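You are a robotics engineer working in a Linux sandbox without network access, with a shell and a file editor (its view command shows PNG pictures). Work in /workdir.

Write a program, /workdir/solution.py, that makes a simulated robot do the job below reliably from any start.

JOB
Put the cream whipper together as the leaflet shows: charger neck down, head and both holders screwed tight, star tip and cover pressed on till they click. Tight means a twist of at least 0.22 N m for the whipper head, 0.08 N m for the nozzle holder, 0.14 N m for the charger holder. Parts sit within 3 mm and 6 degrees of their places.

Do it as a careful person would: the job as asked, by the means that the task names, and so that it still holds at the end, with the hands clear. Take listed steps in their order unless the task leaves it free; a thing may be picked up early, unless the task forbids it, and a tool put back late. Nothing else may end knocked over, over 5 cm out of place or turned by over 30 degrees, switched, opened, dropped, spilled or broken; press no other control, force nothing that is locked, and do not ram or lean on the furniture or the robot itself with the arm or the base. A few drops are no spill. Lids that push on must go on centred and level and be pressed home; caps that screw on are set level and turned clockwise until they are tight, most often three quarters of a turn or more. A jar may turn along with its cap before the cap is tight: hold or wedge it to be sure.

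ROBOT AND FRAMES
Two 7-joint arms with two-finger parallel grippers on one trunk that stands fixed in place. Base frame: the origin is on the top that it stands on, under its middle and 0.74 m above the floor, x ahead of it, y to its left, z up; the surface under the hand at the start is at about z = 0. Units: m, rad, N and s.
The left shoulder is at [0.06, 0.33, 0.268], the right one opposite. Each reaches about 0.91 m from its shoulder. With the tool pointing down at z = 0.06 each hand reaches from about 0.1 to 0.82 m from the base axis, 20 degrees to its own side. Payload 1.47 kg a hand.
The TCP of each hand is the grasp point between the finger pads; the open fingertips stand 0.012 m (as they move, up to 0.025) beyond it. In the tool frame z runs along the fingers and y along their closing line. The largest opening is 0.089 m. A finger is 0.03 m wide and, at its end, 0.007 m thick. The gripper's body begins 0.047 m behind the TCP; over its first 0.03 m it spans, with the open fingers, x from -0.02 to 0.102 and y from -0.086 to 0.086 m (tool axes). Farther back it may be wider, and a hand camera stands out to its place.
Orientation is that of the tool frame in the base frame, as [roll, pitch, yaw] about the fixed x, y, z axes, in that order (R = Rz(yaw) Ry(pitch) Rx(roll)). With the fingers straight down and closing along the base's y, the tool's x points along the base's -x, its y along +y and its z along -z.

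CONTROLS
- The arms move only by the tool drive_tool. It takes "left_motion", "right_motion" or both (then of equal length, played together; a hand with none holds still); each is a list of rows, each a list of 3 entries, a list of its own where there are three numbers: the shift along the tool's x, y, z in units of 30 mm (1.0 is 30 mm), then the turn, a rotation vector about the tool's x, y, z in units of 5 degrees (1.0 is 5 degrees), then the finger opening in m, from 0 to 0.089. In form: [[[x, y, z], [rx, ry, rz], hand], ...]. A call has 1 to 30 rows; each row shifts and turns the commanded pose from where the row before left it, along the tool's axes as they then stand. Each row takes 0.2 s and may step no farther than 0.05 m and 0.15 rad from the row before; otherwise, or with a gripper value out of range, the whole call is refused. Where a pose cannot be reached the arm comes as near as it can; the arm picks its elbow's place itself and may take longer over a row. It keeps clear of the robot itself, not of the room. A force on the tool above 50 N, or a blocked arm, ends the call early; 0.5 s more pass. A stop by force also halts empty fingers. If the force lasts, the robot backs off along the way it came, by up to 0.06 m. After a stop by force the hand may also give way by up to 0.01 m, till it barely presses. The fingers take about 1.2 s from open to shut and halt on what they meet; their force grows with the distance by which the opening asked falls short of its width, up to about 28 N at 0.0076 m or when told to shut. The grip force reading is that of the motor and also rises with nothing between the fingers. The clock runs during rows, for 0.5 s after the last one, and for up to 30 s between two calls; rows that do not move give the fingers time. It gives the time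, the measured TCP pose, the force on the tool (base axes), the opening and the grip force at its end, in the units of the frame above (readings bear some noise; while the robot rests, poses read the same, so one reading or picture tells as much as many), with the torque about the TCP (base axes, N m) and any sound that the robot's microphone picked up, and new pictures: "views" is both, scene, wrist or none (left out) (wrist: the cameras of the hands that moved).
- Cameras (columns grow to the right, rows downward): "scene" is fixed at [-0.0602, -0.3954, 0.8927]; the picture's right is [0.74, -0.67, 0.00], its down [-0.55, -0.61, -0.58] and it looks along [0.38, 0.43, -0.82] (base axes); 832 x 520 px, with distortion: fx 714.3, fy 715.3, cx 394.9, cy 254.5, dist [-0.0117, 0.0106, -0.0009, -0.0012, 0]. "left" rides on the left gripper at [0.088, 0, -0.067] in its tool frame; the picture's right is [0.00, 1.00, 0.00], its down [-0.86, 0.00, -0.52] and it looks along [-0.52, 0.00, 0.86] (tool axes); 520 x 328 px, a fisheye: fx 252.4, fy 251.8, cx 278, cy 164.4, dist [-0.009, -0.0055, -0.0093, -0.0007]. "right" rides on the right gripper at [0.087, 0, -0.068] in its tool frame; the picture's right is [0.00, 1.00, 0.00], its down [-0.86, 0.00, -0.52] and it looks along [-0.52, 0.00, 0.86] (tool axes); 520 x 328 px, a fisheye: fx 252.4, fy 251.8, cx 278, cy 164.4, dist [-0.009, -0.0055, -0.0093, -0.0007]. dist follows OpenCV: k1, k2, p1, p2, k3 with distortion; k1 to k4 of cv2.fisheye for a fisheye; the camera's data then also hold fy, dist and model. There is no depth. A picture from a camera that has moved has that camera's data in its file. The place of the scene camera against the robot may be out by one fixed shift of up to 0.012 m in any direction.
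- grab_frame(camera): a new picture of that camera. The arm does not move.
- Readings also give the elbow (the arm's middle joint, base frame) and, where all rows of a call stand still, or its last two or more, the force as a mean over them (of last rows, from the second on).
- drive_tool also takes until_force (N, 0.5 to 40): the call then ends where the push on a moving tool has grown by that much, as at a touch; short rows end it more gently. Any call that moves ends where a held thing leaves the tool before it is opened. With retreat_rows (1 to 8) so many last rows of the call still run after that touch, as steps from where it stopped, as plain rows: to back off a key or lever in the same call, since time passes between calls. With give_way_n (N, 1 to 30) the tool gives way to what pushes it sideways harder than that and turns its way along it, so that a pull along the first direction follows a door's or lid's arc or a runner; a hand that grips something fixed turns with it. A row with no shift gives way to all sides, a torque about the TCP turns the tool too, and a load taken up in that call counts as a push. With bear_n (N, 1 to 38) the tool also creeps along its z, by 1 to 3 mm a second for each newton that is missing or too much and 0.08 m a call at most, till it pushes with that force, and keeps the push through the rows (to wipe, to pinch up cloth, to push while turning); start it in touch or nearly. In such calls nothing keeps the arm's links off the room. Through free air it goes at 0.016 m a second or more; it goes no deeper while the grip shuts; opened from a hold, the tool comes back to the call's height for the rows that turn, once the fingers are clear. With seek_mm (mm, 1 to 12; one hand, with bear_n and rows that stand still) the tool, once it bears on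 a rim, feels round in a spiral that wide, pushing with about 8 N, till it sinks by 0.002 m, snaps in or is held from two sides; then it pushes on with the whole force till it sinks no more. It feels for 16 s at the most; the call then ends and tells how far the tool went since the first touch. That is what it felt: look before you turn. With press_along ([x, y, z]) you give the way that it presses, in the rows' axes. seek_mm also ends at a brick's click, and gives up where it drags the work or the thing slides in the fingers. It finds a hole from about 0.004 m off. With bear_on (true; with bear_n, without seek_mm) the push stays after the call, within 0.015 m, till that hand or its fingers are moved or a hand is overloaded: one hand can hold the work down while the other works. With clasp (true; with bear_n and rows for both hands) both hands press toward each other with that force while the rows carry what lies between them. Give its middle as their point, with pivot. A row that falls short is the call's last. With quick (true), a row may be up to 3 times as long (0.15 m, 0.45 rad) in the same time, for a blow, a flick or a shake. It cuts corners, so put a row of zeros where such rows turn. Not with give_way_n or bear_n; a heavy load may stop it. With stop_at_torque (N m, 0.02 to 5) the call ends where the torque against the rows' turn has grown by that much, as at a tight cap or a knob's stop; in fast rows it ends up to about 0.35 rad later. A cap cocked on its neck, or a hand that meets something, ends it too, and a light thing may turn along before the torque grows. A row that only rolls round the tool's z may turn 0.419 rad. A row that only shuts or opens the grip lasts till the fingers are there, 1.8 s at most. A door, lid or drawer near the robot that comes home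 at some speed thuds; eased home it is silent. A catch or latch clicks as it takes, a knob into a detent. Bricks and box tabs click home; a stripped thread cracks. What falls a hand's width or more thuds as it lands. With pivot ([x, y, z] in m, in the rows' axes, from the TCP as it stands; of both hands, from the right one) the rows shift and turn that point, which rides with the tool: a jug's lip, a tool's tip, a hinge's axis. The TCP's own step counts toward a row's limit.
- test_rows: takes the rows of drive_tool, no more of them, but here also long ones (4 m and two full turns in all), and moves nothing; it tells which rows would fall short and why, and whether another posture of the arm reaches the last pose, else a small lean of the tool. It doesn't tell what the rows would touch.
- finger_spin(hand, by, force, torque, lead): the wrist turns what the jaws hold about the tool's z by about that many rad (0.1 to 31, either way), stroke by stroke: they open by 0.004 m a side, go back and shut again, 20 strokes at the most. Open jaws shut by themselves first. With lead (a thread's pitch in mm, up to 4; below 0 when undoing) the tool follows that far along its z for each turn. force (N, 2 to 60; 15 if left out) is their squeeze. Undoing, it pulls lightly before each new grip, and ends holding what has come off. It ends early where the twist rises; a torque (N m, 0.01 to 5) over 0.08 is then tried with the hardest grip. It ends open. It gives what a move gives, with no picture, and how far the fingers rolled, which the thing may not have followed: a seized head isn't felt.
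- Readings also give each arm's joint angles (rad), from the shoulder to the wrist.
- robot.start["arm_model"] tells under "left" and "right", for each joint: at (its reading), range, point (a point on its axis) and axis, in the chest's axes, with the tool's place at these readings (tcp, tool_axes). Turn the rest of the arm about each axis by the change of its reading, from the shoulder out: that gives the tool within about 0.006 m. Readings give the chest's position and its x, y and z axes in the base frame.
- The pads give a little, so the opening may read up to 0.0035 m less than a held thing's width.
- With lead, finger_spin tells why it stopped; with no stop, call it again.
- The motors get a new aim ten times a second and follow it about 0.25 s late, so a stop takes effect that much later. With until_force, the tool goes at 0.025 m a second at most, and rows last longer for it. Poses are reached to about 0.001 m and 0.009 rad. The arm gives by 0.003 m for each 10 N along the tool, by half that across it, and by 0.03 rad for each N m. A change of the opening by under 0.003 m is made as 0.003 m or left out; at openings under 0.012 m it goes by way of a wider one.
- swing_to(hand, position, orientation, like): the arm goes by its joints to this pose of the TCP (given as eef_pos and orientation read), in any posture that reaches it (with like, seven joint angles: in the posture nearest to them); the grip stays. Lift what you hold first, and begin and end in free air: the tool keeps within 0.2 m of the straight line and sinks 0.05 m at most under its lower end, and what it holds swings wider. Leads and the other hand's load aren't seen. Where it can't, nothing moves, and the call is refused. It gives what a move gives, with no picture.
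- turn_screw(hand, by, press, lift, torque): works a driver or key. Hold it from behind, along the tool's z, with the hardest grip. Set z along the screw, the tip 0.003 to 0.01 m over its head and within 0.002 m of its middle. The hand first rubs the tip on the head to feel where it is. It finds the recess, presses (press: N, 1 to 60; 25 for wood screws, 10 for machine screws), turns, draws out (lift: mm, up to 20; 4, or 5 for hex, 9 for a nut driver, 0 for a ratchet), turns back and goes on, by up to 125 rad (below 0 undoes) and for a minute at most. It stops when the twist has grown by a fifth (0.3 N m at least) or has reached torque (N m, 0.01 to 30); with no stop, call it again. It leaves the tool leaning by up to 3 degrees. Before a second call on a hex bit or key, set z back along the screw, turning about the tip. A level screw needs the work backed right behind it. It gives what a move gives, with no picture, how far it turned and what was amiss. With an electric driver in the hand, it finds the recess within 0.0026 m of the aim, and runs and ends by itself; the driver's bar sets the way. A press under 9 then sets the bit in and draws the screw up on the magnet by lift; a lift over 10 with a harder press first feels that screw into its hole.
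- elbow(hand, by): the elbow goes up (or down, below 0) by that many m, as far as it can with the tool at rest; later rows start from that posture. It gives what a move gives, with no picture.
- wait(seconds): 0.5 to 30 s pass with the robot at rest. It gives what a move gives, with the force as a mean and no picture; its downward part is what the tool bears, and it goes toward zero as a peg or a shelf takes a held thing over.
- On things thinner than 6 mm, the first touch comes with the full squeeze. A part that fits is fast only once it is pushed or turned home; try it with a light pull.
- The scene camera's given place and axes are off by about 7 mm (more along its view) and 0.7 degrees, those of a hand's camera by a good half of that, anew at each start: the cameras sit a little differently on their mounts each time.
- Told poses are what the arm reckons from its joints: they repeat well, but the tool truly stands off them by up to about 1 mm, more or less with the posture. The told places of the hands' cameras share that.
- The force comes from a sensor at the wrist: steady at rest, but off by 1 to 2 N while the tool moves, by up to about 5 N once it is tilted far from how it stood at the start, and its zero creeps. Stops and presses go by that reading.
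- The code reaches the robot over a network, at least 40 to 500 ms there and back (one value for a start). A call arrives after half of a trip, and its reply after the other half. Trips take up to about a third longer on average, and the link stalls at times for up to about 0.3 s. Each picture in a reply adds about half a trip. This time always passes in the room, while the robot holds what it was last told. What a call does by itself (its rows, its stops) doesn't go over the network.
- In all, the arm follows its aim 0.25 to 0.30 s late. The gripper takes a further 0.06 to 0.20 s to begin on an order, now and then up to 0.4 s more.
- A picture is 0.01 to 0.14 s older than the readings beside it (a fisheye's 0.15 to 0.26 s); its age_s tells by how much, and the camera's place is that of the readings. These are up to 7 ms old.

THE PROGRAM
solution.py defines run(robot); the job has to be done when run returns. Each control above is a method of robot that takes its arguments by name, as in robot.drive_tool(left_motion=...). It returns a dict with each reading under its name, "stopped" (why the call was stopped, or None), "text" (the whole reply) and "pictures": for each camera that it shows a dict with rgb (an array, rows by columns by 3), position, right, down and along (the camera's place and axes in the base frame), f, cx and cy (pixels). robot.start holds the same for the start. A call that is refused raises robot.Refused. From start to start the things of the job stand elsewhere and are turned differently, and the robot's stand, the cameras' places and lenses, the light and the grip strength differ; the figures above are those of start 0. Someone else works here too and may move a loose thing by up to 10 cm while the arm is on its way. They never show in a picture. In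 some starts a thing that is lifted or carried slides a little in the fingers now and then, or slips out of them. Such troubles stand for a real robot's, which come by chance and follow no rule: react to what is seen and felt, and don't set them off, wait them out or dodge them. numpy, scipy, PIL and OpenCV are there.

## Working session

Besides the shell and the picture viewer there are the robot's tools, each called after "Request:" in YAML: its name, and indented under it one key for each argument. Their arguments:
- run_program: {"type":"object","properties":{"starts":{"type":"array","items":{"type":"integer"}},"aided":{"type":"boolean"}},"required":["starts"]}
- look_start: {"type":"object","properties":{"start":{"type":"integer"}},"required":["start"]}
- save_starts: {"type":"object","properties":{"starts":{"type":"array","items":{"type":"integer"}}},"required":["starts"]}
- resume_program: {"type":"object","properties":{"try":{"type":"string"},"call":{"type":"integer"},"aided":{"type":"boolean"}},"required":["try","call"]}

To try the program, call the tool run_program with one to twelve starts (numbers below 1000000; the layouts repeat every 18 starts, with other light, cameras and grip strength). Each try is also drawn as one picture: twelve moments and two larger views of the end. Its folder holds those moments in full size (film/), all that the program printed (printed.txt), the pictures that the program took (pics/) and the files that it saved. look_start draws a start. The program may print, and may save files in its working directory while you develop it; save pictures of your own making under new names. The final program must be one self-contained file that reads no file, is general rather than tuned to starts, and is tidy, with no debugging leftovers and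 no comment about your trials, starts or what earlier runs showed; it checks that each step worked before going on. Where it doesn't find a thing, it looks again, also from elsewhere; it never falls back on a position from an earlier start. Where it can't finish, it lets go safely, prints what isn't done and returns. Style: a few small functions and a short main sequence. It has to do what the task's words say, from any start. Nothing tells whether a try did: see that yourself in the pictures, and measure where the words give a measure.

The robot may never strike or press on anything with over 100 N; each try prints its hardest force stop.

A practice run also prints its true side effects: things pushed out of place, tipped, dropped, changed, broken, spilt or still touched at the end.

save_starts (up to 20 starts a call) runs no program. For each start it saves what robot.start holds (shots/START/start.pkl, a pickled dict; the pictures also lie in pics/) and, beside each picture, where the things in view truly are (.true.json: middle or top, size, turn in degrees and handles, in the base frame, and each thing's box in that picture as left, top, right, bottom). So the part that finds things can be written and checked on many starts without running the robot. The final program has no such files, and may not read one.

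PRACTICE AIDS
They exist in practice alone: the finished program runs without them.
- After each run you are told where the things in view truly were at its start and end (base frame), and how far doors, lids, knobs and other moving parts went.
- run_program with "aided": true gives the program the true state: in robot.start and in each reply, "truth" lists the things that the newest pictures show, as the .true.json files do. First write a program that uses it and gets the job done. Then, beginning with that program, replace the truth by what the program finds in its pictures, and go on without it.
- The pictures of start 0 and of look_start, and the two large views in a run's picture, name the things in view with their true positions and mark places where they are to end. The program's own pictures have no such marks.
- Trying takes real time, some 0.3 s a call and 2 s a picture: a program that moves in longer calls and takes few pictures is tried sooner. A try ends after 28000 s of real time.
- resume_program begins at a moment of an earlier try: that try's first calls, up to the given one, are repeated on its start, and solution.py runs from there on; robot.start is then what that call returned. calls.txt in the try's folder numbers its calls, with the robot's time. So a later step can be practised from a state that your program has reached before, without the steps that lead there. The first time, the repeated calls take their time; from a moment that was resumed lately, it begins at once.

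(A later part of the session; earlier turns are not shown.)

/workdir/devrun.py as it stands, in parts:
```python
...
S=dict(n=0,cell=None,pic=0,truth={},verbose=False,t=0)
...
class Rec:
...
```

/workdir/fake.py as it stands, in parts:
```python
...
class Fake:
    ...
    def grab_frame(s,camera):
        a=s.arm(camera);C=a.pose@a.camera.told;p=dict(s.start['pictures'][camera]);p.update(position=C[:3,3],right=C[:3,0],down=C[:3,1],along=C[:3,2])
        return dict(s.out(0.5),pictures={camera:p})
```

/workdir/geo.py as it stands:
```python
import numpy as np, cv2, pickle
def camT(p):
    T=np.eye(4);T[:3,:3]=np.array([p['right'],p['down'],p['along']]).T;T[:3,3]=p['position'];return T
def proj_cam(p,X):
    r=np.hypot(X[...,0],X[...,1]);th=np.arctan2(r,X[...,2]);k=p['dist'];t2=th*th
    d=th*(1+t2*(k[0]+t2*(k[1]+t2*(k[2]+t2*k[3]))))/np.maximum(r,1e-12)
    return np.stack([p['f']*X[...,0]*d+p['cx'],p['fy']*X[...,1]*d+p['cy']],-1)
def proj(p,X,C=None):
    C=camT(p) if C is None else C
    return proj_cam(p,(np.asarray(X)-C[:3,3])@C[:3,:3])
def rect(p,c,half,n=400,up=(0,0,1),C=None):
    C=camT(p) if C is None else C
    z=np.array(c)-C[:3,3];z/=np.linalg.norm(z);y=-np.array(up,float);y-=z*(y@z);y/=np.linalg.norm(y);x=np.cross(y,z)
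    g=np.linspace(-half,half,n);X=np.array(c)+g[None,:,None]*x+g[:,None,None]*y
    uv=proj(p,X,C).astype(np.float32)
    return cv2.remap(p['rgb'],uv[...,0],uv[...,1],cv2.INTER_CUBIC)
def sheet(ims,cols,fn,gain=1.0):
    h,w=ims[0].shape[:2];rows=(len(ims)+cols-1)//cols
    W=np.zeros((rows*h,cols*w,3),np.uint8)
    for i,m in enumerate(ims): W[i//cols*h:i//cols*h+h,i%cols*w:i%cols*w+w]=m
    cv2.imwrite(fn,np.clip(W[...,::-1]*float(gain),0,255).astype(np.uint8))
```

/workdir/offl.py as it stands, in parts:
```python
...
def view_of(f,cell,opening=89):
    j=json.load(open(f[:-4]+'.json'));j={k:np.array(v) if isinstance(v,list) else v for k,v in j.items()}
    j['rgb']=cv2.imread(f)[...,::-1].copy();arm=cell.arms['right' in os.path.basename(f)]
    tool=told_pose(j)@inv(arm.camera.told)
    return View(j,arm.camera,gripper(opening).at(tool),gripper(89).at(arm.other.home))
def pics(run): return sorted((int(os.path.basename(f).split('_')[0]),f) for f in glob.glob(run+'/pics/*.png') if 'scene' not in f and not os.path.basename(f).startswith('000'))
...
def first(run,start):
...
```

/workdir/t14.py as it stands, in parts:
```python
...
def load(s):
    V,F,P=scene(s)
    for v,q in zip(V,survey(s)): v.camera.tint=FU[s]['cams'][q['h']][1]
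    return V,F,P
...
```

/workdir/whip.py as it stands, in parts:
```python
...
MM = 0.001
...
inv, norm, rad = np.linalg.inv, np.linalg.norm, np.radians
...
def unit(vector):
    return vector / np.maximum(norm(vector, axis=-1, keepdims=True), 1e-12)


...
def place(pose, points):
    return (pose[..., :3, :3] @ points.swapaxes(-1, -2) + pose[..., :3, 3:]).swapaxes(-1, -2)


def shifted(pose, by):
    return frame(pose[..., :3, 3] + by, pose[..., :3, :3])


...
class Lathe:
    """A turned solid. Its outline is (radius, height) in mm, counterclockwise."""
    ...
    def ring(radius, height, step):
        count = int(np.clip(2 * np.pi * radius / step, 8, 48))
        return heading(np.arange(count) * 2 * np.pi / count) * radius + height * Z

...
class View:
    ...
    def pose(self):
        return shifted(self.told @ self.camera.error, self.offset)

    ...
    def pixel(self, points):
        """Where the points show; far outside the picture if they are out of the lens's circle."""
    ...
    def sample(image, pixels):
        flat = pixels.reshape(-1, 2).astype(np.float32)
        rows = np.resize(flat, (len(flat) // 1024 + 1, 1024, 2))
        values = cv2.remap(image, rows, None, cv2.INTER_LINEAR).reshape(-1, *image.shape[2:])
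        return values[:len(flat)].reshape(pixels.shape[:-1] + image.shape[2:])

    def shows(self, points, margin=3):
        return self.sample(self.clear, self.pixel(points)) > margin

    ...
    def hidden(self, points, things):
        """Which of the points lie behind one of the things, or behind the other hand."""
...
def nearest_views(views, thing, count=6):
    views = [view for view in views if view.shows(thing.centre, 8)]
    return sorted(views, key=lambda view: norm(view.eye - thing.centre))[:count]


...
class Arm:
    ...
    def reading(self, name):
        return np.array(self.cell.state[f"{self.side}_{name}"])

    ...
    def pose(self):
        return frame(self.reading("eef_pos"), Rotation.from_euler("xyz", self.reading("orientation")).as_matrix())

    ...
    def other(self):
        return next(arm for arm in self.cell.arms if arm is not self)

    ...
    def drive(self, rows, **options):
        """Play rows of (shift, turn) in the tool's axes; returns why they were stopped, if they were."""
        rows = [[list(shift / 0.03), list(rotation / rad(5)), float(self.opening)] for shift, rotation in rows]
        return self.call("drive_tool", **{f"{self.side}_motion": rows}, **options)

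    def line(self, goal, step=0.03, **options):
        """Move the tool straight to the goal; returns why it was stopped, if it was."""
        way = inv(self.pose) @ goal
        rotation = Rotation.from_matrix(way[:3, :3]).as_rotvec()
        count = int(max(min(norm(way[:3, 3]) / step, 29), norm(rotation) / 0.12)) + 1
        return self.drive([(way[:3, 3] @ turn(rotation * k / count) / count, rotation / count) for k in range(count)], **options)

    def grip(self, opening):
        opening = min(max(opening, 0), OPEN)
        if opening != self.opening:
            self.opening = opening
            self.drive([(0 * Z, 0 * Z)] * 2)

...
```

View /workdir/v/a.png

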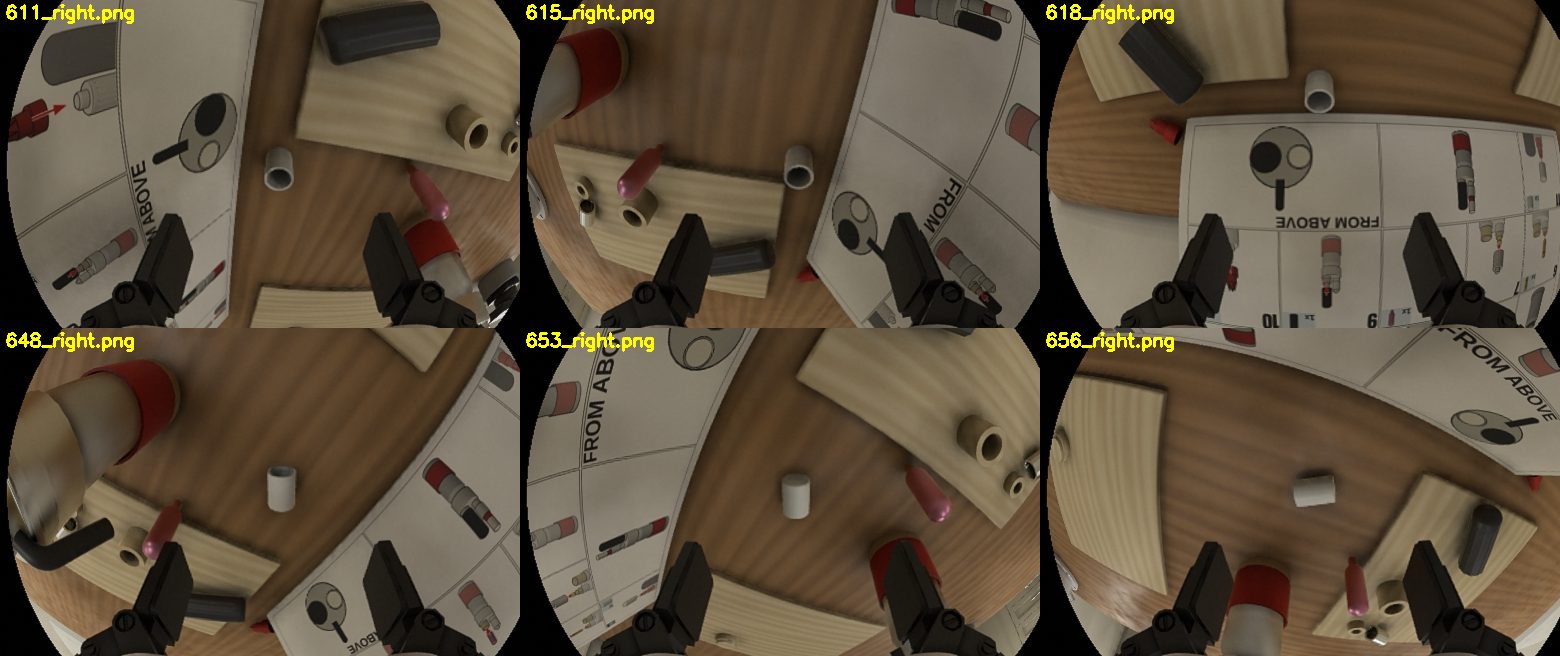

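```bash
cd /workdir; cat > t51.py <<'E'
import sys;sys.path.insert(0,'/workdir')
from offl import *
import io,contextlib
from multiprocessing import Pool
def feats(views,part,things):
    out=[]
    for v in nearest_views(views,part):
        pts=place(part.pose,np.vstack([Lathe.ring(8.5*MM,z*MM,2*MM) for z in range(6,25,3)]))
        pts=place(part.pose,np.vstack([Lathe.ring(part.solids[0][0].radius,z*MM,2*MM) for z in range(5,26,3)]))
        n=pts-place(part.pose,np.outer(place(inv(part.pose),pts)[:,2],Z))
        k=((unit(n)*unit(v.eye-pts)).sum(1)>0.4)&v.shows(pts)&~v.hidden(pts,things)
        if k.sum()>10:
            h=v.sample(v.hues,v.pixel(pts[k]))-v.camera.tint
            out.append([h[:,2].mean(),h[:,2].std(),h[:,1].mean(),h[:,1].std()])
    return np.median(out,0) if out else np.zeros(4)
def one(run):
    st=int(run.split('start')[1])
    with contextlib.redirect_stdout(io.StringIO()): c=first(run,st)
    T={}
    for f in glob.glob(f'shots/{st}/pics/*.true.json'):
        for t in json.load(open(f))['things']: T[t['name']]=t
    views=[view_of(f,c) for n,f in pics(run)[:16]];s=run[5:]
    for name,tn in (('cover','tip cover'),('nozzle holder','nozzle holder')):
        if name not in c.parts: s+=f' | {name[:3]} missing';continue
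        p=c.parts[name];d=norm(p.centre-T[tn]['centre'])*1e3 if tn in T else -1
        s+=f" | {name[:3]} d{d:3.0f} "+' '.join(f'{x:5.2f}' for x in feats(views,p,[t for t in c.things if t is not p]))
    return s
if __name__=='__main__':
    with Pool(2) as p:
        for r in p.imap(one,sorted(glob.glob('runs/085_*')+glob.glob('runs/083_*')+glob.glob('runs/068_start2*')+glob.glob('runs/052_*'),reverse=True)): print(r,flush=True)
E
nohup python t51.py > o51.txt 2>&1 &
python - <<'E'
import sys;sys.path.insert(0,'/workdir')
from offl import *
run='runs/085_start3010'
P=pics(run)
G=[l.split() for l in open(run+'/calls.txt') if 'grab_frame' in l]
print(' '.join(f"{n}:{g[0]}:{float(g[1]):.0f}{'r' if 'right' in f else 'l'}" for (n,f),g in zip(P,G) if 1560<float(g[1])<2150))
E
```

```text
937:865:1594l 940:868:1598l 945:873:1605l 952:880:1618r 956:884:1624r 962:889:1634r 970:897:1649l 983:910:1671l 985:912:1672r 988:915:1676l 990:917:1678r 1002:929:1692l 1004:931:1694r 1016:942:1719l 1019:945:1723l 1024:950:1730l 1029:955:1752l 1032:958:1755l 1035:961:1759l 1038:964:1763l 1042:968:1769l 1045:971:1773l 1048:974:1776l 1051:977:1780l 1058:984:1793r 1061:987:1797r 1064:990:1801r 1067:993:1804r 1072:997:1810r 1075:1000:1815r 1079:1004:1820r 1082:1007:1823r 1085:1010:1831r 1091:1016:1841r 1095:1020:1847r 1105:1030:1880l 1123:1047:1915r 1127:1051:1921r 1130:1054:1926r 1141:1065:1950l 1154:1078:1975l 1156:1080:1976r 1159:1083:1980l 1161:1085:1982r 1164:1088:1986l 1166:1090:1987r 1169:1093:1991l 1171:1095:1993r 1188:1111:2012l 1190:1113:2014r 1200:1123:2036l 1203:1126:2040l 1208:1131:2048l 1213:1136:2069l 1216:1139:2073l 1219:1142:2076l 1222:1145:2081l 1225:1148:2085l 1228:1151:2088l 1231:1154:2091l 1238:1161:2104r 1241:1164:2108r 1245:1167:2112r 1248:1170:2115r 1252:1174:2121r 1255:1177:2124r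 1258:1180:2129r 1261:1183:2132r 1268:1190:2148l
```

```bash
cd /workdir; cat > crop.py <<'E'
import sys, cv2, numpy as np, glob
d,out,cols=sys.argv[1],sys.argv[2],int(sys.argv[3]);ims=[]
for n in sys.argv[4:]:
    f=glob.glob(f'{d}/pics/{int(n):03d}_*.png')[0]
    im=cv2.resize(cv2.imread(f)[30:300,130:420],(387,360),interpolation=cv2.INTER_CUBIC); cv2.putText(im,f.split('/')[-1],(5,18),0,0.6,(0,255,255),2); ims.append(im)
while len(ims)%cols: ims.append(np.zeros_like(ims[0]))
cv2.imwrite(out,np.vstack([np.hstack(ims[i:i+cols]) for i in range(0,len(ims),cols)]))
E
python crop.py runs/085_start3010 v/a.png 4 988 990 1002 1004 1169 1171 1188 1190; sed -n '917,931p;1095,1113p' runs/085_start3010/calls.txt | cut -c1-150
```

```text
917 1677.7 s grab_frame
918 1681.6 s drive_tool
919 1682.6 s drive_tool
920 1683.5 s drive_tool
921 1684.5 s drive_tool
922 1685.5 s drive_tool
923 1686.5 s drive_tool
924 1687.4 s drive_tool
925 1688.3 s drive_tool
926 1689.9 s drive_tool
927 1691.0 s drive_tool
928 1692.2 s wait
929 1692.4 s grab_frame
930 1693.8 s wait
931 1694.0 s grab_frame
1095 1992.9 s grab_frame
1096 1996.8 s drive_tool
1097 1997.7 s drive_tool
1098 1998.6 s drive_tool
1099 2000.4 s drive_tool
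1100 2001.3 s drive_tool
1101 2002.3 s drive_tool
1102 2003.2 s drive_tool
1103 2004.2 s drive_tool
1104 2005.1 s drive_tool
1105 2006.0 s drive_tool
1106 2007.0 s drive_tool
1107 2007.9 s drive_tool
1108 2009.5 s drive_tool
1109 2010.8 s drive_tool
1110 2012.0 s wait
1111 2012.2 s grab_frame
1112 2013.5 s wait
1113 2013.7 s grab_frame
```

View /workdir/v/a.png

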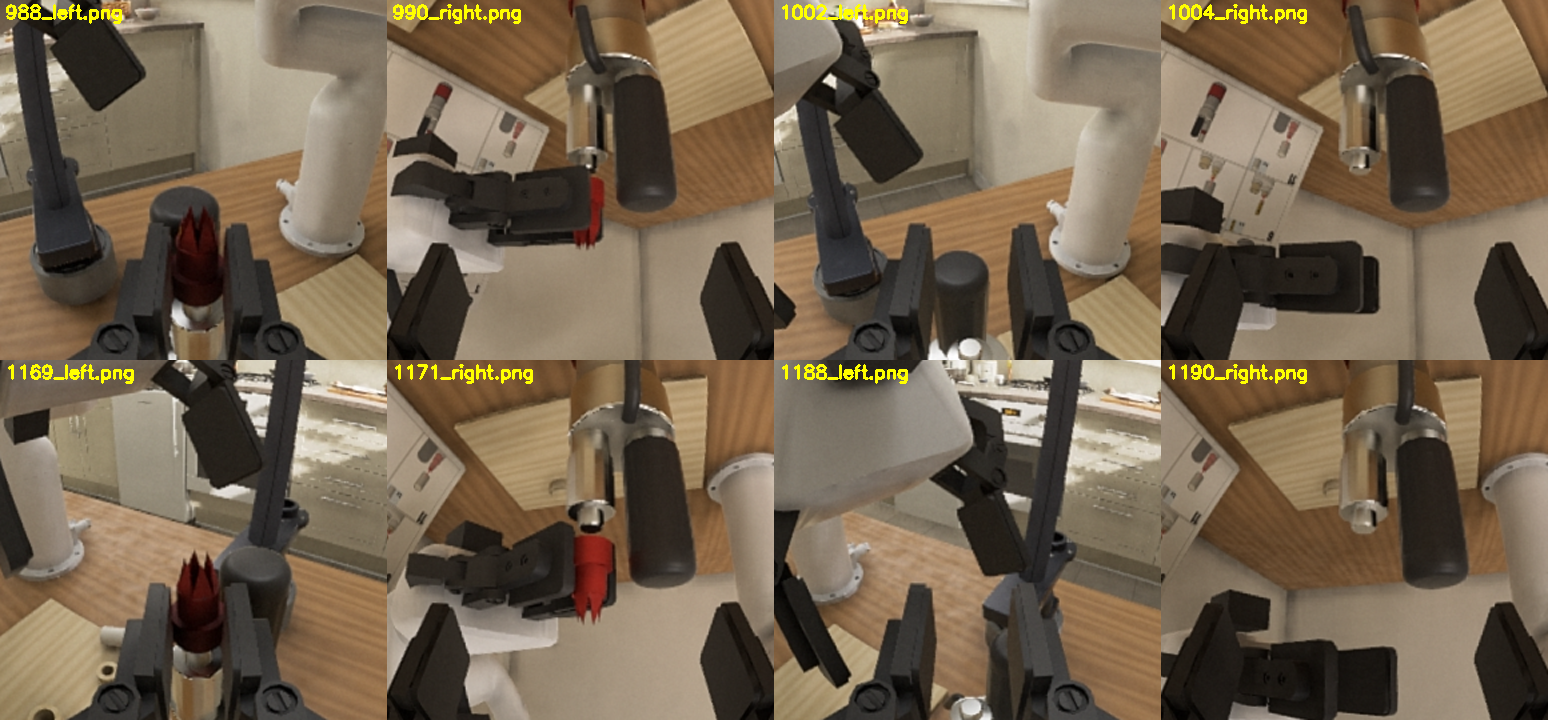

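```bash
cd /workdir; for d in runs/083_* runs/068_*; do echo -n "${d:5} "; sed -n '/=== star tip/,/=== cover/p' $d/log.txt | grep -E "plan star|lower|push<|inspect star|TROUBLE the star" | sed -E 's/ +#[0-9]+ //; s/ cpu[0-9]+//; s/plan star tip (.)[a-z]+/P\1/; s/inspect star tip ([0-9.]+).*rel(.*)/I\1 \2/; s/F\[.*//; s/TROUBLE the star tip/!!/; s/<run.*//; s/clicked //; s/ w[0-9]+\+[0-9]+//; s/\[ */[/g' | tr '\n' ';' | sed 's/  */ /g' | cut -c1-420; echo; done | grep .
```

```text
083_start2009  Pr lean90 z13;lower True z190.2 ;push<15 False z199.6;I0.58 [-18. 0.5 188.5] tilt0.8;push<37 True z244.4;I0.61 [-17.8 -0. 184.2] tilt0.3;
083_start2010  Pr lean105 z15;lower True z191.4 ;push<15 False z195.4;I0.59 [-18.2 0.4 188.6] tilt1.2;push<37 True z244.6;I0.56 [-18. 0.4 184.5] tilt0.7;
083_start2011  Pr lean120 z19; Pr lean105 z13;lower True z191.4 ;push<15 False z194.7;I0.61 [-17.8 1. 189.5] tilt2.0;push<37 True z245.1;I0.48 [-18.1 0.1 184.6] tilt0.8;
083_start2012  Pr lean90 z13;lower True z190.9 ;push<15 False z198.9;I0.58 [-18. 0.2 187.7] tilt1.3;push<37 True z244.1;I0.57 [-17.7 0.3 184.4] tilt0.2;
083_start2013  Pn; Pl lean75 z-3; Pl lean90 z11;lower True z190.7 ;push<15 False z199.4;I0.50 [-17.6 0. 190.7] tilt0.8;push<37 True z244.2;I0.51 [-17.4 -0.7 184.2] tilt0.9;
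083_start2014  Pr lean90 z13;lower True z191.1 ;push<15 False z199.0;I0.63 [-17.6 0. 188.7] tilt0.6;push<37 True z244.6;I0.56 [-17.7 -0. 184.5] tilt2.0;
083_start2015  Pr lean90 z13;lower True z191.6 ;push<15 False z199.3;I0.59 [-18. -0.3 188.4] tilt1.4;push<37 True z244.2;I0.57 [-17.7 0.3 183.9] tilt0.7;
083_start2016  Pn; Pl lean98 z19; Pr lean90 z11;lower True z189.7 ;push<15 False z197.0;I0.55 [-17.4 -0. 192.7] tilt33.0;!! does not sit right ;I0.59 [-17.4 0.1 192.6] tilt32.8; Pr lean15 z3;lower True z191.7 ;push<15 False z214.3;I0.57 [-17.2 0.1 188.7] tilt4.4;push<37 True z242.4;I0.60 [-17.8 0.5 183.5] tilt0.7;
083_start2017  Pr lean90 z11;lower True z191.5 ;push<15 False z199.1;I0.56 [-18.3 -0.9 189.3] tilt1.0;push<37 True z244.4;I0.58 [-17.7 -0.2 184.1] tilt1.4;
083_start2018  Pr lean90 z11;lower True z190.2 ;push<15 False z199.4;I0.62 [-18.1 -0.5 190.2] tilt1.2;push<37 True z244.8;I0.59 [-17.5 -0.1 184.4] tilt0.2;
083_start2019  Pl lean90 z11;lower True z191.2 ;push<15 False z198.9;I0.16 [-19.2 0.4 183.7] tilt2.8;!! does not sit right ;I0.14 [-18.1 -2.3 184. ] tilt5.1; Pr lean90 z13;lower True z191.3 ;push<15 False z200.2;I0.58 [-17.5 0.2 187.8] tilt1.3;push<37 True z245.4;I0.53 [-17.6 0.5 184.7] tilt0.9;
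083_start2020  Pl lean90 z11;lower True z189.9 ;push<15 False z199.1;I0.57 [-17.5 0.1 189.6] tilt0.9;push<37 True z245.1;I0.54 [-17.4 -0.1 184.6] tilt1.2;
068_start1004  Pr lean90 z13;lower True z191.4 ;push<15 False z205.4;I0.58 [-17.9 -0. 190.5] tilt0.8;push<37 True z245.2;I0.57 [-17.4 0.1 184.9] tilt2.4;
068_start1005  Pr lean60 z-3;lower True z193.0 ;push<15 False z197.8;I0.49 [-17.8 -0.5 191.3] tilt11.7;push<37 False z247.2;I0.47 [-17.1 0.5 189.1] tilt31.6;!! does not sit right ;I0.51 [-17.6 0.2 189.4] tilt30.3; Pr lean15 z1;lower True z191.1 ;push<15 False z214.3;I0.51 [-18. 0.5 188. ] tilt2.0;push<37 True z245.1;I0.54 [-17.7 0.1 184.4] tilt3.1;
068_start1006  Pr lean90 z13;lower True z189.2 ;push<15 False z198.9;I0.56 [-17.6 -0.3 187.3] tilt0.7;push<37 True z244.5;I0.57 [-17.8 0.7 184.5] tilt1.7;
068_start1008  Pn; Pl lean98 z19; Pr lean90 z11;lower True z191.2 ;push<15 False z198.9;I0.59 [-17.7 0.1 188.2] tilt1.3;push<37 True z244.2;I0.58 [-17.9 -0. 184.3] tilt0.7;
068_start2001  Pl lean90 z11;lower True z191.0 ;push<15 False z199.2;I0.61 [-17.7 -0.1 189.1] tilt0.9;push<37 True z243.9;I0.60 [-17.8 0.9 184.2] tilt0.7;
068_start2002  Pl lean90 z11;lower True z190.6 ;push<15 False z199.1;I0.51 [-17.9 -0. 189.4] tilt1.2;push<37 True z244.7;I0.52 [-18. -0.1 184.4] tilt1.2;
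068_start2003  Pn; Pl lean98 z19; Pr lean105 z15;lower True z191.0 ;push<15 False z195.9;I0.55 [-17.9 0.2 189.3] tilt0.9;push<37 True z244.8;I0.51 [-16.9 0.2 184.6] tilt2.6;
068_start2004  Pl lean90 z11;lower True z190.7 ;push<15 False z198.9;I0.59 [-17.8 0.7 188.5] tilt2.2;push<37 True z244.2;I0.54 [-17.6 -0.2 184.1] tilt0.9;
068_start2005 
068_start2006  Pr lean105 z13;lower True z190.4 ;push<15 False z194.1;I0.58 [-17.6 0.2 189.8] tilt1.7;push<37 True z245.1;I0.59 [-17.3 -0.2 185.1] tilt1.2;
068_start2007  Pl lean90 z13;lower True z190.4 ;push<15 False z199.1;I0.53 [-17.4 0.1 188.8] tilt0.8;push<37 True z244.6;I0.51 [-17.9 0.1 184.6] tilt1.1;
068_start2008  Pr lean105 z13;lower True z191.1 ;push<15 False z194.8;I0.59 [-17.5 -0.1 189.2] tilt2.5;push<37 True z244.5;I0.54 [-17.9 0.4 184.3] tilt0.7;
```

```bash
cd /workdir; tr_() { d=runs/$1; a=$(sed -n '/=== star tip/,$p' $d/log.txt | grep -m1 'lower' | grep -o '#[0-9]*' | tr -d '#'); echo "== $1 $a"; sed -n '/=== star tip/,$p' $d/log.txt | grep -B3 -m1 'lower' | grep find_in | tail -1 | sed 's/.*rel/rel/'; awk -v a=$a '{n=substr($1,2)+0; if(n>=a-1 && n<=a+$2*0+'$2') print}' $d/calls_full.txt | sed 's/\[ */[/g; s/  */ /g' | sed -E 's/ [0-9]+s w[0-9]+//; s/drive [lr]//; s/Mz[-0-9.]+//; s/j7 [-0-9.]+//; s/\{[^}]*\}//' | cut -c1-110; }; tr_ 083_start2019 12; tr_ 083_start2016 14; tr_ 083_start2017 12; cat o51.txt
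```

```text
== 083_start2019 1255
rel[-17.7  -0.1 199. ] tilt0.1
 #1255 dab   p[262.5 -91.3 200.2] F[0.5 6.3 -1.2]  o19.3 g28  stopped in row 8 (left hand): the force on the t
 #1256 nudge  p[262.6 -91.3 200.3] F[0.5 6.8 1.3]  o19.3 g28  
 #1257 nudge  p[262.5 -91.3 199.7] F[0.9 5.5 3.4]  o19.3 g28  
 #1258 nudge  p[262.5 -91.6 199.4] F[0.6 7.5 5. ]  o19.3 g28  
 #1259 nudge  p[262.7 -91.4 198.7] F[0.8 6. 7.3]  o19.3 g28  
 #1260 nudge  p[262.8 -91.6 198.5] F[0.9 7.8 12.1]  o19.3 g28  
 #1261 nudge  p[262.8 -91.7 198.4] F[0.7 8.2 14.8]  o19.3 g28  
 #1262 nudge  p[262.7 -91.6 198.6] F[0.8 6.9 7.7]  o19.3 g28  
 #1263 nudge  p[262.6 -91.4 198.7] F[0.9 5.5 2.9]  o19.3 g28  
 #1264 nudge  p[262.7 -91. 198.9] F[1.1 5.2 1.2]  o19.3 g28  
 #1265 nudge  p[262.6 -91.2 198.9] F[1. 5.6 -1. ]  o19.3 g28  
 #1266 release  p[262.7 -91. 198.7] F[1. 6.4 -1.6]  o27.2 g0  heard: thud
 #1267 release  p[262.3 -90.9 258.5] F[0.9 6.2 -1.7]  o27.2 g0  
== 083_start2016 1428
rel[-17.9  -0.4 198.7] tilt0.0
 #1428 dab   p[344.7 -83.1 198. ] F[1.7 -0.6 3.4]  o19.3 g28  stopped in row 7 (right hand): the force on the 
 #1429 nudge  p[344.7 -83.1 197.9] F[1.9 -0.9 5.8]  o19.3 g28  
 #1430 nudge  p[344.8 -83.2 197.5] F[1.5 -0.2 7.9]  o19.3 g28  
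 #1431 nudge  p[344.7 -83. 197.1] F[1.9 -1.4 9.9]  o19.3 g28  
 #1432 nudge  p[344.7 -83.1 196.8] F[1.6 -1.5 13.2]  o19.3 g28  
 #1433 nudge  p[344.8 -83.1 196.6] F[1.4 -1.8 18. ]  o19.3 g28  
 #1434 nudge  p[344.9 -83. 196.5] F[1.4 -1.8 20.9]  o19.3 g27  
 #1435 nudge  p[344.6 -83.3 196.7] F[2.7 0.4 13.2]  o19.3 g27  
 #1436 nudge  p[344.7 -83.2 196.8] F[1.5 0. 8.2]  o19.3 g28  
 #1437 nudge  p[344.8 -83.3 196.9] F[1.7 0.2 5.6]  o19.3 g28  
 #1438 nudge  p[344.6 -83.1 197. ] F[1.9 -0.1 3.5]  o19.3 g28  
 #1439 release  p[344.9 -83.6 197.1] F[2.2 -0.9 2.5]  o27.5 g0  
 #1440 release  p[344.6 -83.7 257.6] F[1.8 -0.9 2.3]  o27.5 g0  
 #1441 look wait r  p[344.7 -83.7 257.2] F[1.9 -0.9 2.2]  o27.5 g0  
== 083_start2017 794
rel[-17.4   0.  198.7] tilt0.0
 #793 dab  p[347.8 32.3 204.9] F[-1.1 1. -0.8]  o19.5 g28  
 #794 dab   p[348.4 31.9 200.8] F[-0.7 1.1 -1.4]  o19.5 g28  stopped in row 5 (right hand): the force on the t
 #795 nudge  p[348.4 32. 200.9] F[-0.9 0.5 1.8]  o19.5 g28  
 #796 nudge  p[348.3 31.9 200.1] F[-1.2 -0.5 5.3]  o19.5 g28  
 #797 nudge  p[348.4 32.1 199.9] F[-1.2 -1. 6.8]  o19.5 g28  
 #798 nudge  p[348.4 32. 199.2] F[-0.4 -0.1 10.5]  o19.5 g28  
 #799 nudge  p[348.4 32. 198.8] F[-0.5 -0.7 13.2]  o19.5 g28  
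 #800 nudge  p[348.5 32.1 198.8] F[-0.4 -1.4 15.7]  o19.5 g28  
 #801 nudge  p[348.4 32. 198.9] F[-0.3 0.7 7. ]  o19.5 g28  
 #802 nudge  p[348.1 31.8 199.1] F[0.1 1.7 2.2]  o19.5 g28  
 #803 nudge  p[348.4 32.1 199.1] F[-0.7 1.6 -0.1]  o19.5 g28  
 #804 release  p[347.3 31.3 199.1] F[-0.8 0.6 -0.4]  o27.7 g0  
 #805 release  p[347.4 31.4 258.4] F[-1.3 1.2 -0.4]  o27.7 g0  
 #806 look wait r  p[347.8 31.6 258.4] F[-0.9 1.1 -0.7]  o27.7 g0  
085_start3012 | cov d  1  0.21  0.09  0.17  0.02 | noz d  1  0.02  0.10  0.11  0.04
085_start3011 | cov d  3  0.08  0.15  0.14  0.04 | noz d  3 -0.05  0.29  0.11  0.09
```

```bash
cd /workdir; python - <<'E'
import sys;sys.path.insert(0,'/workdir')
from offl import *
import io,contextlib
with contextlib.redirect_stdout(io.StringIO()): c=first('runs/085_start3010',3010)
print(c.parts.keys())
E
cat > tipexp.py <<'E'
import sys,pickle; sys.path.insert(0,'/workdir')
import devrun
from devrun import *
def setup(robot,run='085_start3010'):
    sys.stdout=open('log.txt','w',buffering=1);sys.stderr=sys.stdout;S['w0']=time.time()
    c=pickle.load(open(f'/workdir/runs/{run}/first.pkl','rb'));c.robot=Rec(robot);c.state=robot.start;S['cell']=c
    for a in c.arms: a.opening=a.reading('opening')
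    return c
def show(c,arm,tag):
    r=c.robot.grab_frame(camera=arm.other.side)
    t=[t for t in r['truth'] if t['name']=='star tip'];n=[t for t in r['truth'] if t['name']=='nozzle holder']
    P(tag,arm.pose[:3,3]*1e3,arm.reading('ft_force'),f"o{arm.reading('opening')*1e3:.1f} g{arm.reading('gripper_force'):.0f}",
      *[f"{x['centre']} t{x['tilt']} {x.get('foot_top_z')}" for x in t+n], 'CLICK'*c.clicked)
def push_log(c,arm,most,ease=True):
    def nudge(down):
        arm.drive([((force * [0.1, 0.1, 0] - down * Z) * MM @ arm.pose[:3, :3], 0 * Z)]);show(c,arm,'nudge')
        return arm.reading("ft_force") - free
    free, force = arm.reading("ft_force"), 0 * Z
    for _ in range(40):
        if max(force[2], norm(force) - 5) < most and not c.clicked: force = nudge(1.5)
    for _ in range(8*ease):
        if force[2] > 2: force = nudge(-0.2 * force[2] - 0.2)
E
cat > solution.py <<'E'
import sys; sys.path.insert(0,'/workdir')
from tipexp import *
def run(robot):
    c=setup(robot);arm=c.arms[0];arm.opening=0
    show(c,arm,'start')
    arm.line(shifted(arm.pose,-10.6*MM*Z),step=1.5*MM,until_force=3);show(c,arm,'lowered')
    push_log(c,arm,15)
    arm.grip(arm.reading('opening')+8*MM);show(c,arm,'released')
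    arm.line(shifted(arm.pose,0.06*Z));show(c,arm,'risen')
E
cat o51.txt
```

```text
dict_keys(['sleeve', 'gasket', 'charger', 'star tip', 'charger holder', 'bottle', 'piston', 'head', 'measuring tube', 'cover', 'nozzle holder'])
085_start3012 | cov d  1  0.21  0.09  0.17  0.02 | noz d  1  0.02  0.10  0.11  0.04
085_start3011 | cov d  3  0.08  0.15  0.14  0.04 | noz d  3 -0.05  0.29  0.11  0.09
085_start3010 | cov d  1  0.09  0.21  0.14  0.05 | noz d  1  0.01  0.16  0.10  0.08
085_start3009 | cov d  1  0.13  0.07  0.17  0.02 | noz d  1  0.06  0.28  0.11  0.08
```

Request:
resume_program:
  try: "085_start3010"
  call: 917
  aided: true

```text
start 3010: the program ran to its end; ended at 1688 s after 21 calls; force stops 0; side effects: none; picture: runs/088_start3010/film.png
truly, at the start (base frame, m): whipper bottle middle [0.213, 0.053, 0.059], turned -79.0 degrees; grip sleeve middle [0.222, 0.181, 0.032], turned 75.0 degrees; measuring tube middle [0.077, 0.223, 0.019], turned -84.0 degrees; gasket middle [0.32, 0.28, 0.022], turned 90.0 degrees; valve piston middle [0.405, -0.065, 0.019], turned 164.0 degrees; cream charger middle [0.249, -0.217, 0.042], turned -22.0 degrees; whipper head middle [0.318, 0.11, 0.033], turned -168.0 degrees; nozzle holder middle [0.352, -0.229, 0.021], turned -170.0 degrees; charger holder middle [0.323, -0.132, 0.024], turned 63.0 degrees; star tip middle [0.236, -0.12, 0.017], turned -24.0 degrees; tip cover middle [0.131, -0.108, 0.019], turned -95.0 degrees; leaflet middle [0.525, -0.003, 0.133], turned -90.0 degrees; drying board middle [0.265, 0.23, 0.012], turned -90.0 degrees; drying board middle [0.262, -0.135, 0.019], turned -90.0 degrees
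truly, at the end (base frame, m): whipper bottle middle [0.21, 0.056, 0.059], turned -84.0 degrees; grip sleeve middle [0.21, 0.057, 0.034], turned 71.0 degrees; gasket middle [0.211, 0.057, 0.122], turned 70.0 degrees; valve piston middle [0.227, 0.053, 0.159], turned 178.0 degrees; cream charger middle [0.195, 0.059, 0.172], turned 77.0 degrees; whipper head middle [0.208, 0.046, 0.135], turned 168.0 degrees; nozzle holder middle [0.227, 0.053, 0.173], turned 39.0 degrees; charger holder middle [0.325, -0.133, 0.024], turned -25.0 degrees; star tip middle [0.228, 0.052, 0.211], turned -116.0 degrees; tip cover middle [0.102, -0.106, 0.01], turned -169.0 degrees; drying board middle [0.262, -0.135, 0.019], turned -90.0 degrees; drying board middle [0.265, 0.23, 0.012], turned -90.0 degrees; leaflet middle [0.525, -0.003, 0.133], turned -90.0 degrees
```

```bash
cd /workdir; cat runs/088_start3010/log.txt | cut -c1-200; cat o51.txt; pgrep -f t51.py
```

```text
start [244.8  43.9 212.5] [ 0.1 -0.4  0.4] o19.6 g28 [0.227, 0.053, 0.217] t1 [0.199, 0.236] [0.228, 0.054, 0.173] t0 [0.154, 0.192] 
  #2 1676s w9 ? drive l {'until_force': 3} p[244.8  44.1 205.2] F[ 0.  -0.3  0.2] Mz-0.060 o19.6 g28 j7 -2.75 stopped in row 7 (left hand): the force on the tool changed by as much as was asked; the c
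lowered [244.8  44.1 205.2] [ 0.  -0.3  0.2] o19.6 g28 [0.227, 0.053, 0.21] t1 [0.192, 0.228] [0.227, 0.053, 0.173] t0 [0.154, 0.192] 
nudge [244.8  44.  204.8] [ 0.1 -0.4  2.6] o19.6 g27 [0.227, 0.053, 0.21] t1 [0.192, 0.228] [0.227, 0.053, 0.173] t0 [0.154, 0.192] 
nudge [244.8  43.8 204. ] [0.9 0.5 5.9] o19.6 g28 [0.227, 0.053, 0.209] t1 [0.191, 0.227] [0.227, 0.053, 0.173] t0 [0.154, 0.192] 
nudge [244.9  43.7 203.4] [0.5 0.  8.7] o19.6 g28 [0.227, 0.053, 0.208] t1 [0.19, 0.227] [0.227, 0.053, 0.173] t0 [0.154, 0.192] 
nudge [245.   43.7 203. ] [ 0.4 -0.1 12.1] o19.6 g28 [0.227, 0.053, 0.208] t1 [0.19, 0.226] [0.227, 0.053, 0.173] t0 [0.154, 0.192] 
nudge [244.8  43.8 202.4] [ 0.7  0.1 15.3] o19.6 g28 [0.227, 0.052, 0.208] t1 [0.19, 0.226] [0.227, 0.053, 0.173] t0 [0.154, 0.192] 
nudge [244.7  43.9 202.6] [-0.2 -0.3  4.7] o19.6 g28 [0.227, 0.053, 0.208] t1 [0.19, 0.226] [0.227, 0.053, 0.173] t0 [0.154, 0.192] 
nudge [244.7  43.9 202.7] [-0.2 -0.5  1.5] o19.6 g28 [0.227, 0.053, 0.208] t1 [0.19, 0.226] [0.227, 0.053, 0.173] t0 [0.154, 0.192] 
released [244.7  43.9 202.7] [ 0.  -0.3  0.2] o27.2 g0 [0.228, 0.052, 0.211] t4 [0.192, 0.229] [0.227, 0.053, 0.173] t0 [0.154, 0.192] 
risen [244.5  44.2 262.5] [-0.3 -0.1  0.5] o27.2 g0 [0.228, 0.052, 0.211] t4 [0.192, 0.229] [0.227, 0.053, 0.173] t0 [0.154, 0.192] 
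085_start3012 | cov d  1  0.21  0.09  0.17  0.02 | noz d  1  0.02  0.10  0.11  0.04
085_start3011 | cov d  3  0.08  0.15  0.14  0.04 | noz d  3 -0.05  0.29  0.11  0.09
085_start3010 | cov d  1  0.09  0.21  0.14  0.05 | noz d  1  0.01  0.16  0.10  0.08
085_start3009 | cov d  1  0.13  0.07  0.17  0.02 | noz d  1  0.06  0.28  0.11  0.08
085_start3008 | cov d  2  0.20  0.13  0.15  0.03 | noz d  2 -0.10  0.22  0.08  0.08
085_start3007 | cov d  1  0.26  0.09  0.17  0.02 | noz d  1  0.10  0.18  0.12  0.04
085_start3006 | cov d  1  0.12  0.11  0.17  0.02 | noz d  1  0.04  0.18  0.11  0.06
085_start3005 | cov d  2  0.18  0.12  0.17  0.02 | noz d  1 -0.25  0.22  0.07  0.07
085_start3004 | cov d  1  0.10  0.13  0.16  0.02 | noz d  2 -0.03  0.28  0.13  0.07
085_start3003 | cov d  1  0.15  0.09  0.16  0.02 | noz d  6 -0.02  0.26  0.10  0.08
085_start3002 | cov d257  0.02  0.20  0.12  0.06 | noz d259 -0.23  0.09  0.14  0.01
085_start3001 | cov d  0  0.16  0.19  0.16  0.03 | noz d  1 -0.03  0.16  0.09  0.07
083_start2020 | cov d  2  0.13  0.19  0.15  0.03 | noz d  2  0.07  0.19  0.13  0.07
083_start2019 | cov d  2  0.06  0.07  0.16  0.02 | noz d  2 -0.05  0.24  0.09  0.07
083_start2018 | cov d  2  0.15  0.11  0.17  0.03 | noz d  1 -0.18  0.24  0.10  0.10
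083_start2017 | cov d  1  0.20  0.08  0.16  0.02 | noz d  1 -0.03  0.18  0.10  0.04
083_start2016 | cov d  1  0.14  0.13  0.16  0.02 | noz d  1 -0.01  0.17  0.12  0.06
083_start2015 | cov d  2  0.18  0.10  0.16  0.02 | noz d  2 -0.24  0.19  0.05  0.06
083_start2014 | cov d  2  0.09  0.12  0.17  0.02 | noz d  1 -0.18  0.24  0.12  0.07
083_start2013 | cov d  2  0.20  0.08  0.18  0.02 | noz d  1 -0.01  0.18  0.13  0.07
083_start2012 | cov d  2 -0.26  0.09  0.14  0.02 | noz d  2  0.03  0.18  0.13  0.07
083_start2011 | cov d  1  0.08  0.18  0.15  0.03 | noz d  2 -0.10  0.16  0.08  0.06
083_start2010 | cov d  1  0.11  0.16  0.16  0.02 | noz d  2  0.02  0.27  0.11  0.07
083_start2009 | cov d  1  0.21  0.18  0.16  0.02 | noz d  2  0.12  0.17  0.11  0.05
068_start2008 | cov d  2  0.06  0.11  0.15  0.02 | noz d  1 -0.16  0.15  0.09  0.05
068_start2007 | cov d  1  0.07  0.19  0.14  0.04 | noz d  1 -0.04  0.28  0.09  0.08
068_start2006 | cov d  2  0.24  0.17  0.18  0.03 | noz d  1 -0.08  0.13  0.12  0.05
068_start2005 | cov d  1  0.16  0.13  0.17  0.03 | noz d  2 -0.05  0.21  0.11  0.07
068_start2004 | cov d  1  0.20  0.11  0.17  0.02 | noz d  1  0.01  0.09  0.10  0.05
068_start2003 | cov d  1  0.09  0.13  0.17  0.03 | noz d  1  0.00  0.29  0.13  0.08
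068_start2002 | cov d  2  0.09  0.18  0.15  0.04 | noz d  2 -0.00  0.15  0.11  0.07
068_start2001 | cov d  2  0.10  0.08  0.17  0.02 | noz d  1  0.07  0.25  0.11  0.07
052_start1010 | cov d  2  0.21  0.11  0.15  0.02 | noz d  2 -0.12  0.21  0.09  0.08
052_start1009 | cov d  2  0.20  0.09  0.17  0.02 | noz d  1  0.01  0.19  0.13  0.04
052_start1008 | cov d  1  0.11  0.12  0.17  0.03 | noz d  1  0.01  0.16  0.14  0.07
052_start1007 | cov d  1  0.25  0.11  0.16  0.02 | noz d  1 -0.20  0.19  0.05  0.07
052_start1006 | cov d  1  0.16  0.12  0.16  0.02 | noz d  1 -0.05  0.27  0.10  0.07
052_start1005 | cov d  1  0.18  0.11  0.17  0.02 | noz d  0  0.03  0.19  0.13  0.07
052_start1004 | cov d  1 -0.24  0.11  0.14  0.02 | noz d  1 -0.02  0.18  0.12  0.06
052_start1003 | cov d  2  0.11  0.14  0.15  0.03 | noz d  2 -0.02  0.13  0.08  0.06
052_start1002 | cov d  2  0.18  0.11  0.17  0.01 | noz d  2  0.07  0.27  0.14  0.08
052_start1001 | cov d  1  0.23  0.19  0.16  0.02 | noz d  1  0.09  0.16  0.11  0.05
```

```bash
cd /workdir; cp solution.py exp_tip.py; cp whip_v2.py solution.py; cmp solution.py runs/085_start3001/solution.py && echo restored
```

```text
restored
```

Request:
save_starts:
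  starts: [3010]

```text
shots/3010: start.pkl, pics/000_scene.true.json, pics/000_right.true.json, pics/000_left.true.json
```

```bash
cd /workdir; sed 's/push_log(c,arm,15)/push_log(c,arm,37)/' exp_tip.py > solution.py; cat solution.py; for d in runs/083_* runs/068_*; do echo -n "${d:5} "; for part in "star tip" cover; do a=$(sed -n "/=== $part/,\$p" $d/log.txt | grep -m1 'clicked True' | grep -o '#[0-9]*\|push<[0-9]*' | tr -d '#' | tr '\n' ' '); set -- $a; [ -n "$1" ] && echo -n "$part $2: " && awk -v a=$1 '{n=substr($1,2)+0; if(n>=a-14 && n<=a && /nudge/) print}' $d/calls_full.txt | sed -E 's/.*F\[ *[-0-9.]+ +[-0-9.]+ +([-0-9.]+) *\].*/\1/' | sort -n | tail -1 | tr '\n' ' '; done; echo; done
```

```text
import sys; sys.path.insert(0,'/workdir')
from tipexp import *
def run(robot):
    c=setup(robot);arm=c.arms[0];arm.opening=0
    show(c,arm,'start')
    arm.line(shifted(arm.pose,-10.6*MM*Z),step=1.5*MM,until_force=3);show(c,arm,'lowered')
    push_log(c,arm,37)
    arm.grip(arm.reading('opening')+8*MM);show(c,arm,'released')
    arm.line(shifted(arm.pose,0.06*Z));show(c,arm,'risen')
083_start2009 star tip push<37: 21.2 cover push<37: 24.4 
083_start2010 star tip push<37: 18.7 cover push<37: 25.8 
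083_start2011 star tip push<37: 20.6 cover push<15: 10.3 
083_start2012 star tip push<37: 13.4 cover push<15: 13.6 
083_start2013 star tip push<37: 15.2 cover push<37: 22.1 
083_start2014 star tip push<37: 20.6 cover push<37: 24.2 
083_start2015 star tip push<37: 23.8 cover push<15: 13.1 
083_start2016 star tip push<37: 22.7 cover push<37: 24.7 
083_start2017 star tip push<37: 21.6 cover push<37: 26.2 
083_start2018 star tip push<37: 15.3 cover push<37: 18.9 
083_start2019 star tip push<37: 14.3 cover push<37: 24.2 
083_start2020 star tip push<37: 16.5 cover push<37: 17.8 
068_start1004 star tip push<37: 22. cover push<37: 25.3 
068_start1005 star tip push<37: 13.1 cover push<37: 24.4 
068_start1006 star tip push<37: 11.8 cover push<15: 18.6 
068_start1008 star tip push<37: 11.3 cover push<37: 20.6 
068_start2001 star tip push<37: 21.9 cover push<15: 18.4 
068_start2002 star tip push<37: 22.4 cover push<15: 16.1 
068_start2003 star tip push<37: 21.4 cover push<37: 16.9 
068_start2004 star tip push<37: 21.3 cover push<15: 14.7 
068_start2005 
068_start2006 star tip push<37: 11.2 cover push<37: 25.7 
068_start2007 star tip push<37: 16.6 cover push<15: 16.4 
068_start2008 star tip push<37: 16.4 cover push<15: 14.6 
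```

Request:
resume_program:
  try: "085_start3010"
  call: 917
  aided: true

```text
start 3010: the program ran to its end; ended at 1701 s after 41 calls; force stops 0; side effects: none; picture: runs/090_start3010/film.png
truly, at the start (base frame, m): whipper bottle middle [0.213, 0.053, 0.059], turned -79.0 degrees; grip sleeve middle [0.222, 0.181, 0.032], turned 75.0 degrees; measuring tube middle [0.077, 0.223, 0.019], turned -84.0 degrees; gasket middle [0.32, 0.28, 0.022], turned 90.0 degrees; valve piston middle [0.405, -0.065, 0.019], turned 164.0 degrees; cream charger middle [0.249, -0.217, 0.042], turned -22.0 degrees; whipper head middle [0.318, 0.11, 0.033], turned -168.0 degrees; nozzle holder middle [0.352, -0.229, 0.021], turned -170.0 degrees; charger holder middle [0.323, -0.132, 0.024], turned 63.0 degrees; star tip middle [0.236, -0.12, 0.017], turned -24.0 degrees; tip cover middle [0.131, -0.108, 0.019], turned -95.0 degrees; leaflet middle [0.525, -0.003, 0.133], turned -90.0 degrees; drying board middle [0.265, 0.23, 0.012], turned -90.0 degrees; drying board middle [0.262, -0.135, 0.019], turned -90.0 degrees
truly, at the end (base frame, m): whipper bottle middle [0.21, 0.056, 0.059], turned -84.0 degrees; grip sleeve middle [0.21, 0.057, 0.034], turned 71.0 degrees; gasket middle [0.211, 0.056, 0.122], turned 70.0 degrees; valve piston middle [0.227, 0.052, 0.159], turned 178.0 degrees; cream charger middle [0.195, 0.059, 0.172], turned 76.0 degrees; whipper head middle [0.207, 0.046, 0.135], turned 168.0 degrees; nozzle holder middle [0.227, 0.053, 0.173], turned 39.0 degrees; charger holder middle [0.325, -0.133, 0.024], turned -25.0 degrees; star tip middle [0.227, 0.052, 0.206], turned -116.0 degrees; tip cover middle [0.102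, -0.106, 0.01], turned -169.0 degrees; drying board middle [0.262, -0.135, 0.019], turned -90.0 degrees; drying board middle [0.265, 0.23, 0.012], turned -90.0 degrees; leaflet middle [0.525, -0.003, 0.133], turned -90.0 degrees
```

```bash
cd /workdir; cat runs/090_start3010/log.txt | cut -c1-110
```

```text
start [244.8  43.9 212.5] [ 0.1 -0.4  0.4] o19.6 g28 [0.227, 0.053, 0.217] t1 [0.199, 0.236] [0.228, 0.054, 0.
  #2 1676s w9 ? drive l {'until_force': 3} p[244.6  43.9 204.5] F[-0.1 -0.5  0.2] Mz-0.020 o19.6 g28 j7 -2.75 
lowered [244.6  43.9 204.5] [-0.1 -0.5  0.2] o19.6 g28 [0.227, 0.052, 0.21] t1 [0.191, 0.228] [0.227, 0.053, 0
nudge [244.6  43.8 204.5] [ 0.1 -0.3  3.2] o19.6 g27 [0.227, 0.052, 0.21] t1 [0.191, 0.228] [0.227, 0.053, 0.1
nudge [244.7  43.7 203.6] [0.  0.  6.9] o19.6 g28 [0.227, 0.052, 0.209] t1 [0.19, 0.227] [0.227, 0.053, 0.173]
nudge [244.7  43.7 203.3] [0.  0.1 9.1] o19.6 g28 [0.227, 0.052, 0.208] t1 [0.19, 0.227] [0.227, 0.053, 0.173]
nudge [244.8  43.7 202.6] [ 0.4  0.2 14. ] o19.6 g28 [0.227, 0.052, 0.208] t1 [0.19, 0.226] [0.227, 0.052, 0.1
nudge [244.8  43.7 202.2] [ 0.4  0.4 17.3] o19.6 g28 [0.227, 0.052, 0.208] t1 [0.189, 0.226] [0.227, 0.052, 0.
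nudge [244.8  43.5 201.3] [ 0.8  0.5 18.5] o19.6 g27 [0.227, 0.052, 0.207] t1 [0.188, 0.225] [0.227, 0.052, 0.
nudge [244.8  43.5 201. ] [ 1.   0.5 20.6] o19.6 g28 [0.227, 0.052, 0.206] t2 [0.188, 0.225] [0.227, 0.052, 0.
nudge [244.8  43.4 200.6] [ 1.1  0.8 24.2] o19.6 g28 [0.227, 0.052, 0.206] t2 [0.188, 0.224] [0.227, 0.052, 0.
nudge [244.7  43.6 198.8] [ 0.7  0.2 24.8] o19.6 g28 [0.227, 0.052, 0.206] t2 [0.188, 0.224] [0.227, 0.052, 0.
nudge [244.9  43.7 198.8] [-0.4 -0.6 27.1] o19.6 g28 [0.227, 0.052, 0.206] t2 [0.187, 0.224] [0.227, 0.053, 0.
nudge [244.9  43.8 198.6] [-0.4 -0.7 32.6] o19.6 g27 [0.227, 0.052, 0.206] t2 [0.187, 0.224] [0.227, 0.053, 0.
nudge [244.9  43.5 198.5] [ 0.9  1.  35.7] o19.6 g28 [0.227, 0.052, 0.206] t2 [0.187, 0.224] [0.227, 0.052, 0.
nudge [245.   43.6 198.4] [-0.2  0.1 41.2] o19.6 g28 [0.228, 0.052, 0.206] t2 [0.187, 0.224] [0.227, 0.052, 0.
nudge [244.9  43.9 198.8] [-1.2 -2.  15.8] o19.6 g28 [0.227, 0.053, 0.206] t1 [0.187, 0.224] [0.227, 0.053, 0.
nudge [244.6  43.9 199. ] [-0.8 -1.1  6.6] o19.6 g28 [0.227, 0.052, 0.206] t1 [0.188, 0.224] [0.227, 0.053, 0.
nudge [244.6  43.9 199. ] [-0.6 -0.9  3.3] o19.6 g28 [0.227, 0.052, 0.206] t1 [0.188, 0.224] [0.227, 0.053, 0.
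nudge [244.6  43.9 199.1] [-0.7 -0.7  0.4] o19.6 g28 [0.227, 0.052, 0.206] t1 [0.188, 0.224] [0.227, 0.053, 0.
released [244.5  43.9 199.1] [-0.2 -0.3 -0.1] o27.2 g0 [0.227, 0.052, 0.206] t1 [0.188, 0.224] [0.227, 0.053, 
risen [244.4  44.1 259.1] [-0.3 -0.2  0. ] o27.2 g0 [0.227, 0.052, 0.206] t1 [0.188, 0.224] [0.227, 0.053, 0.1
```

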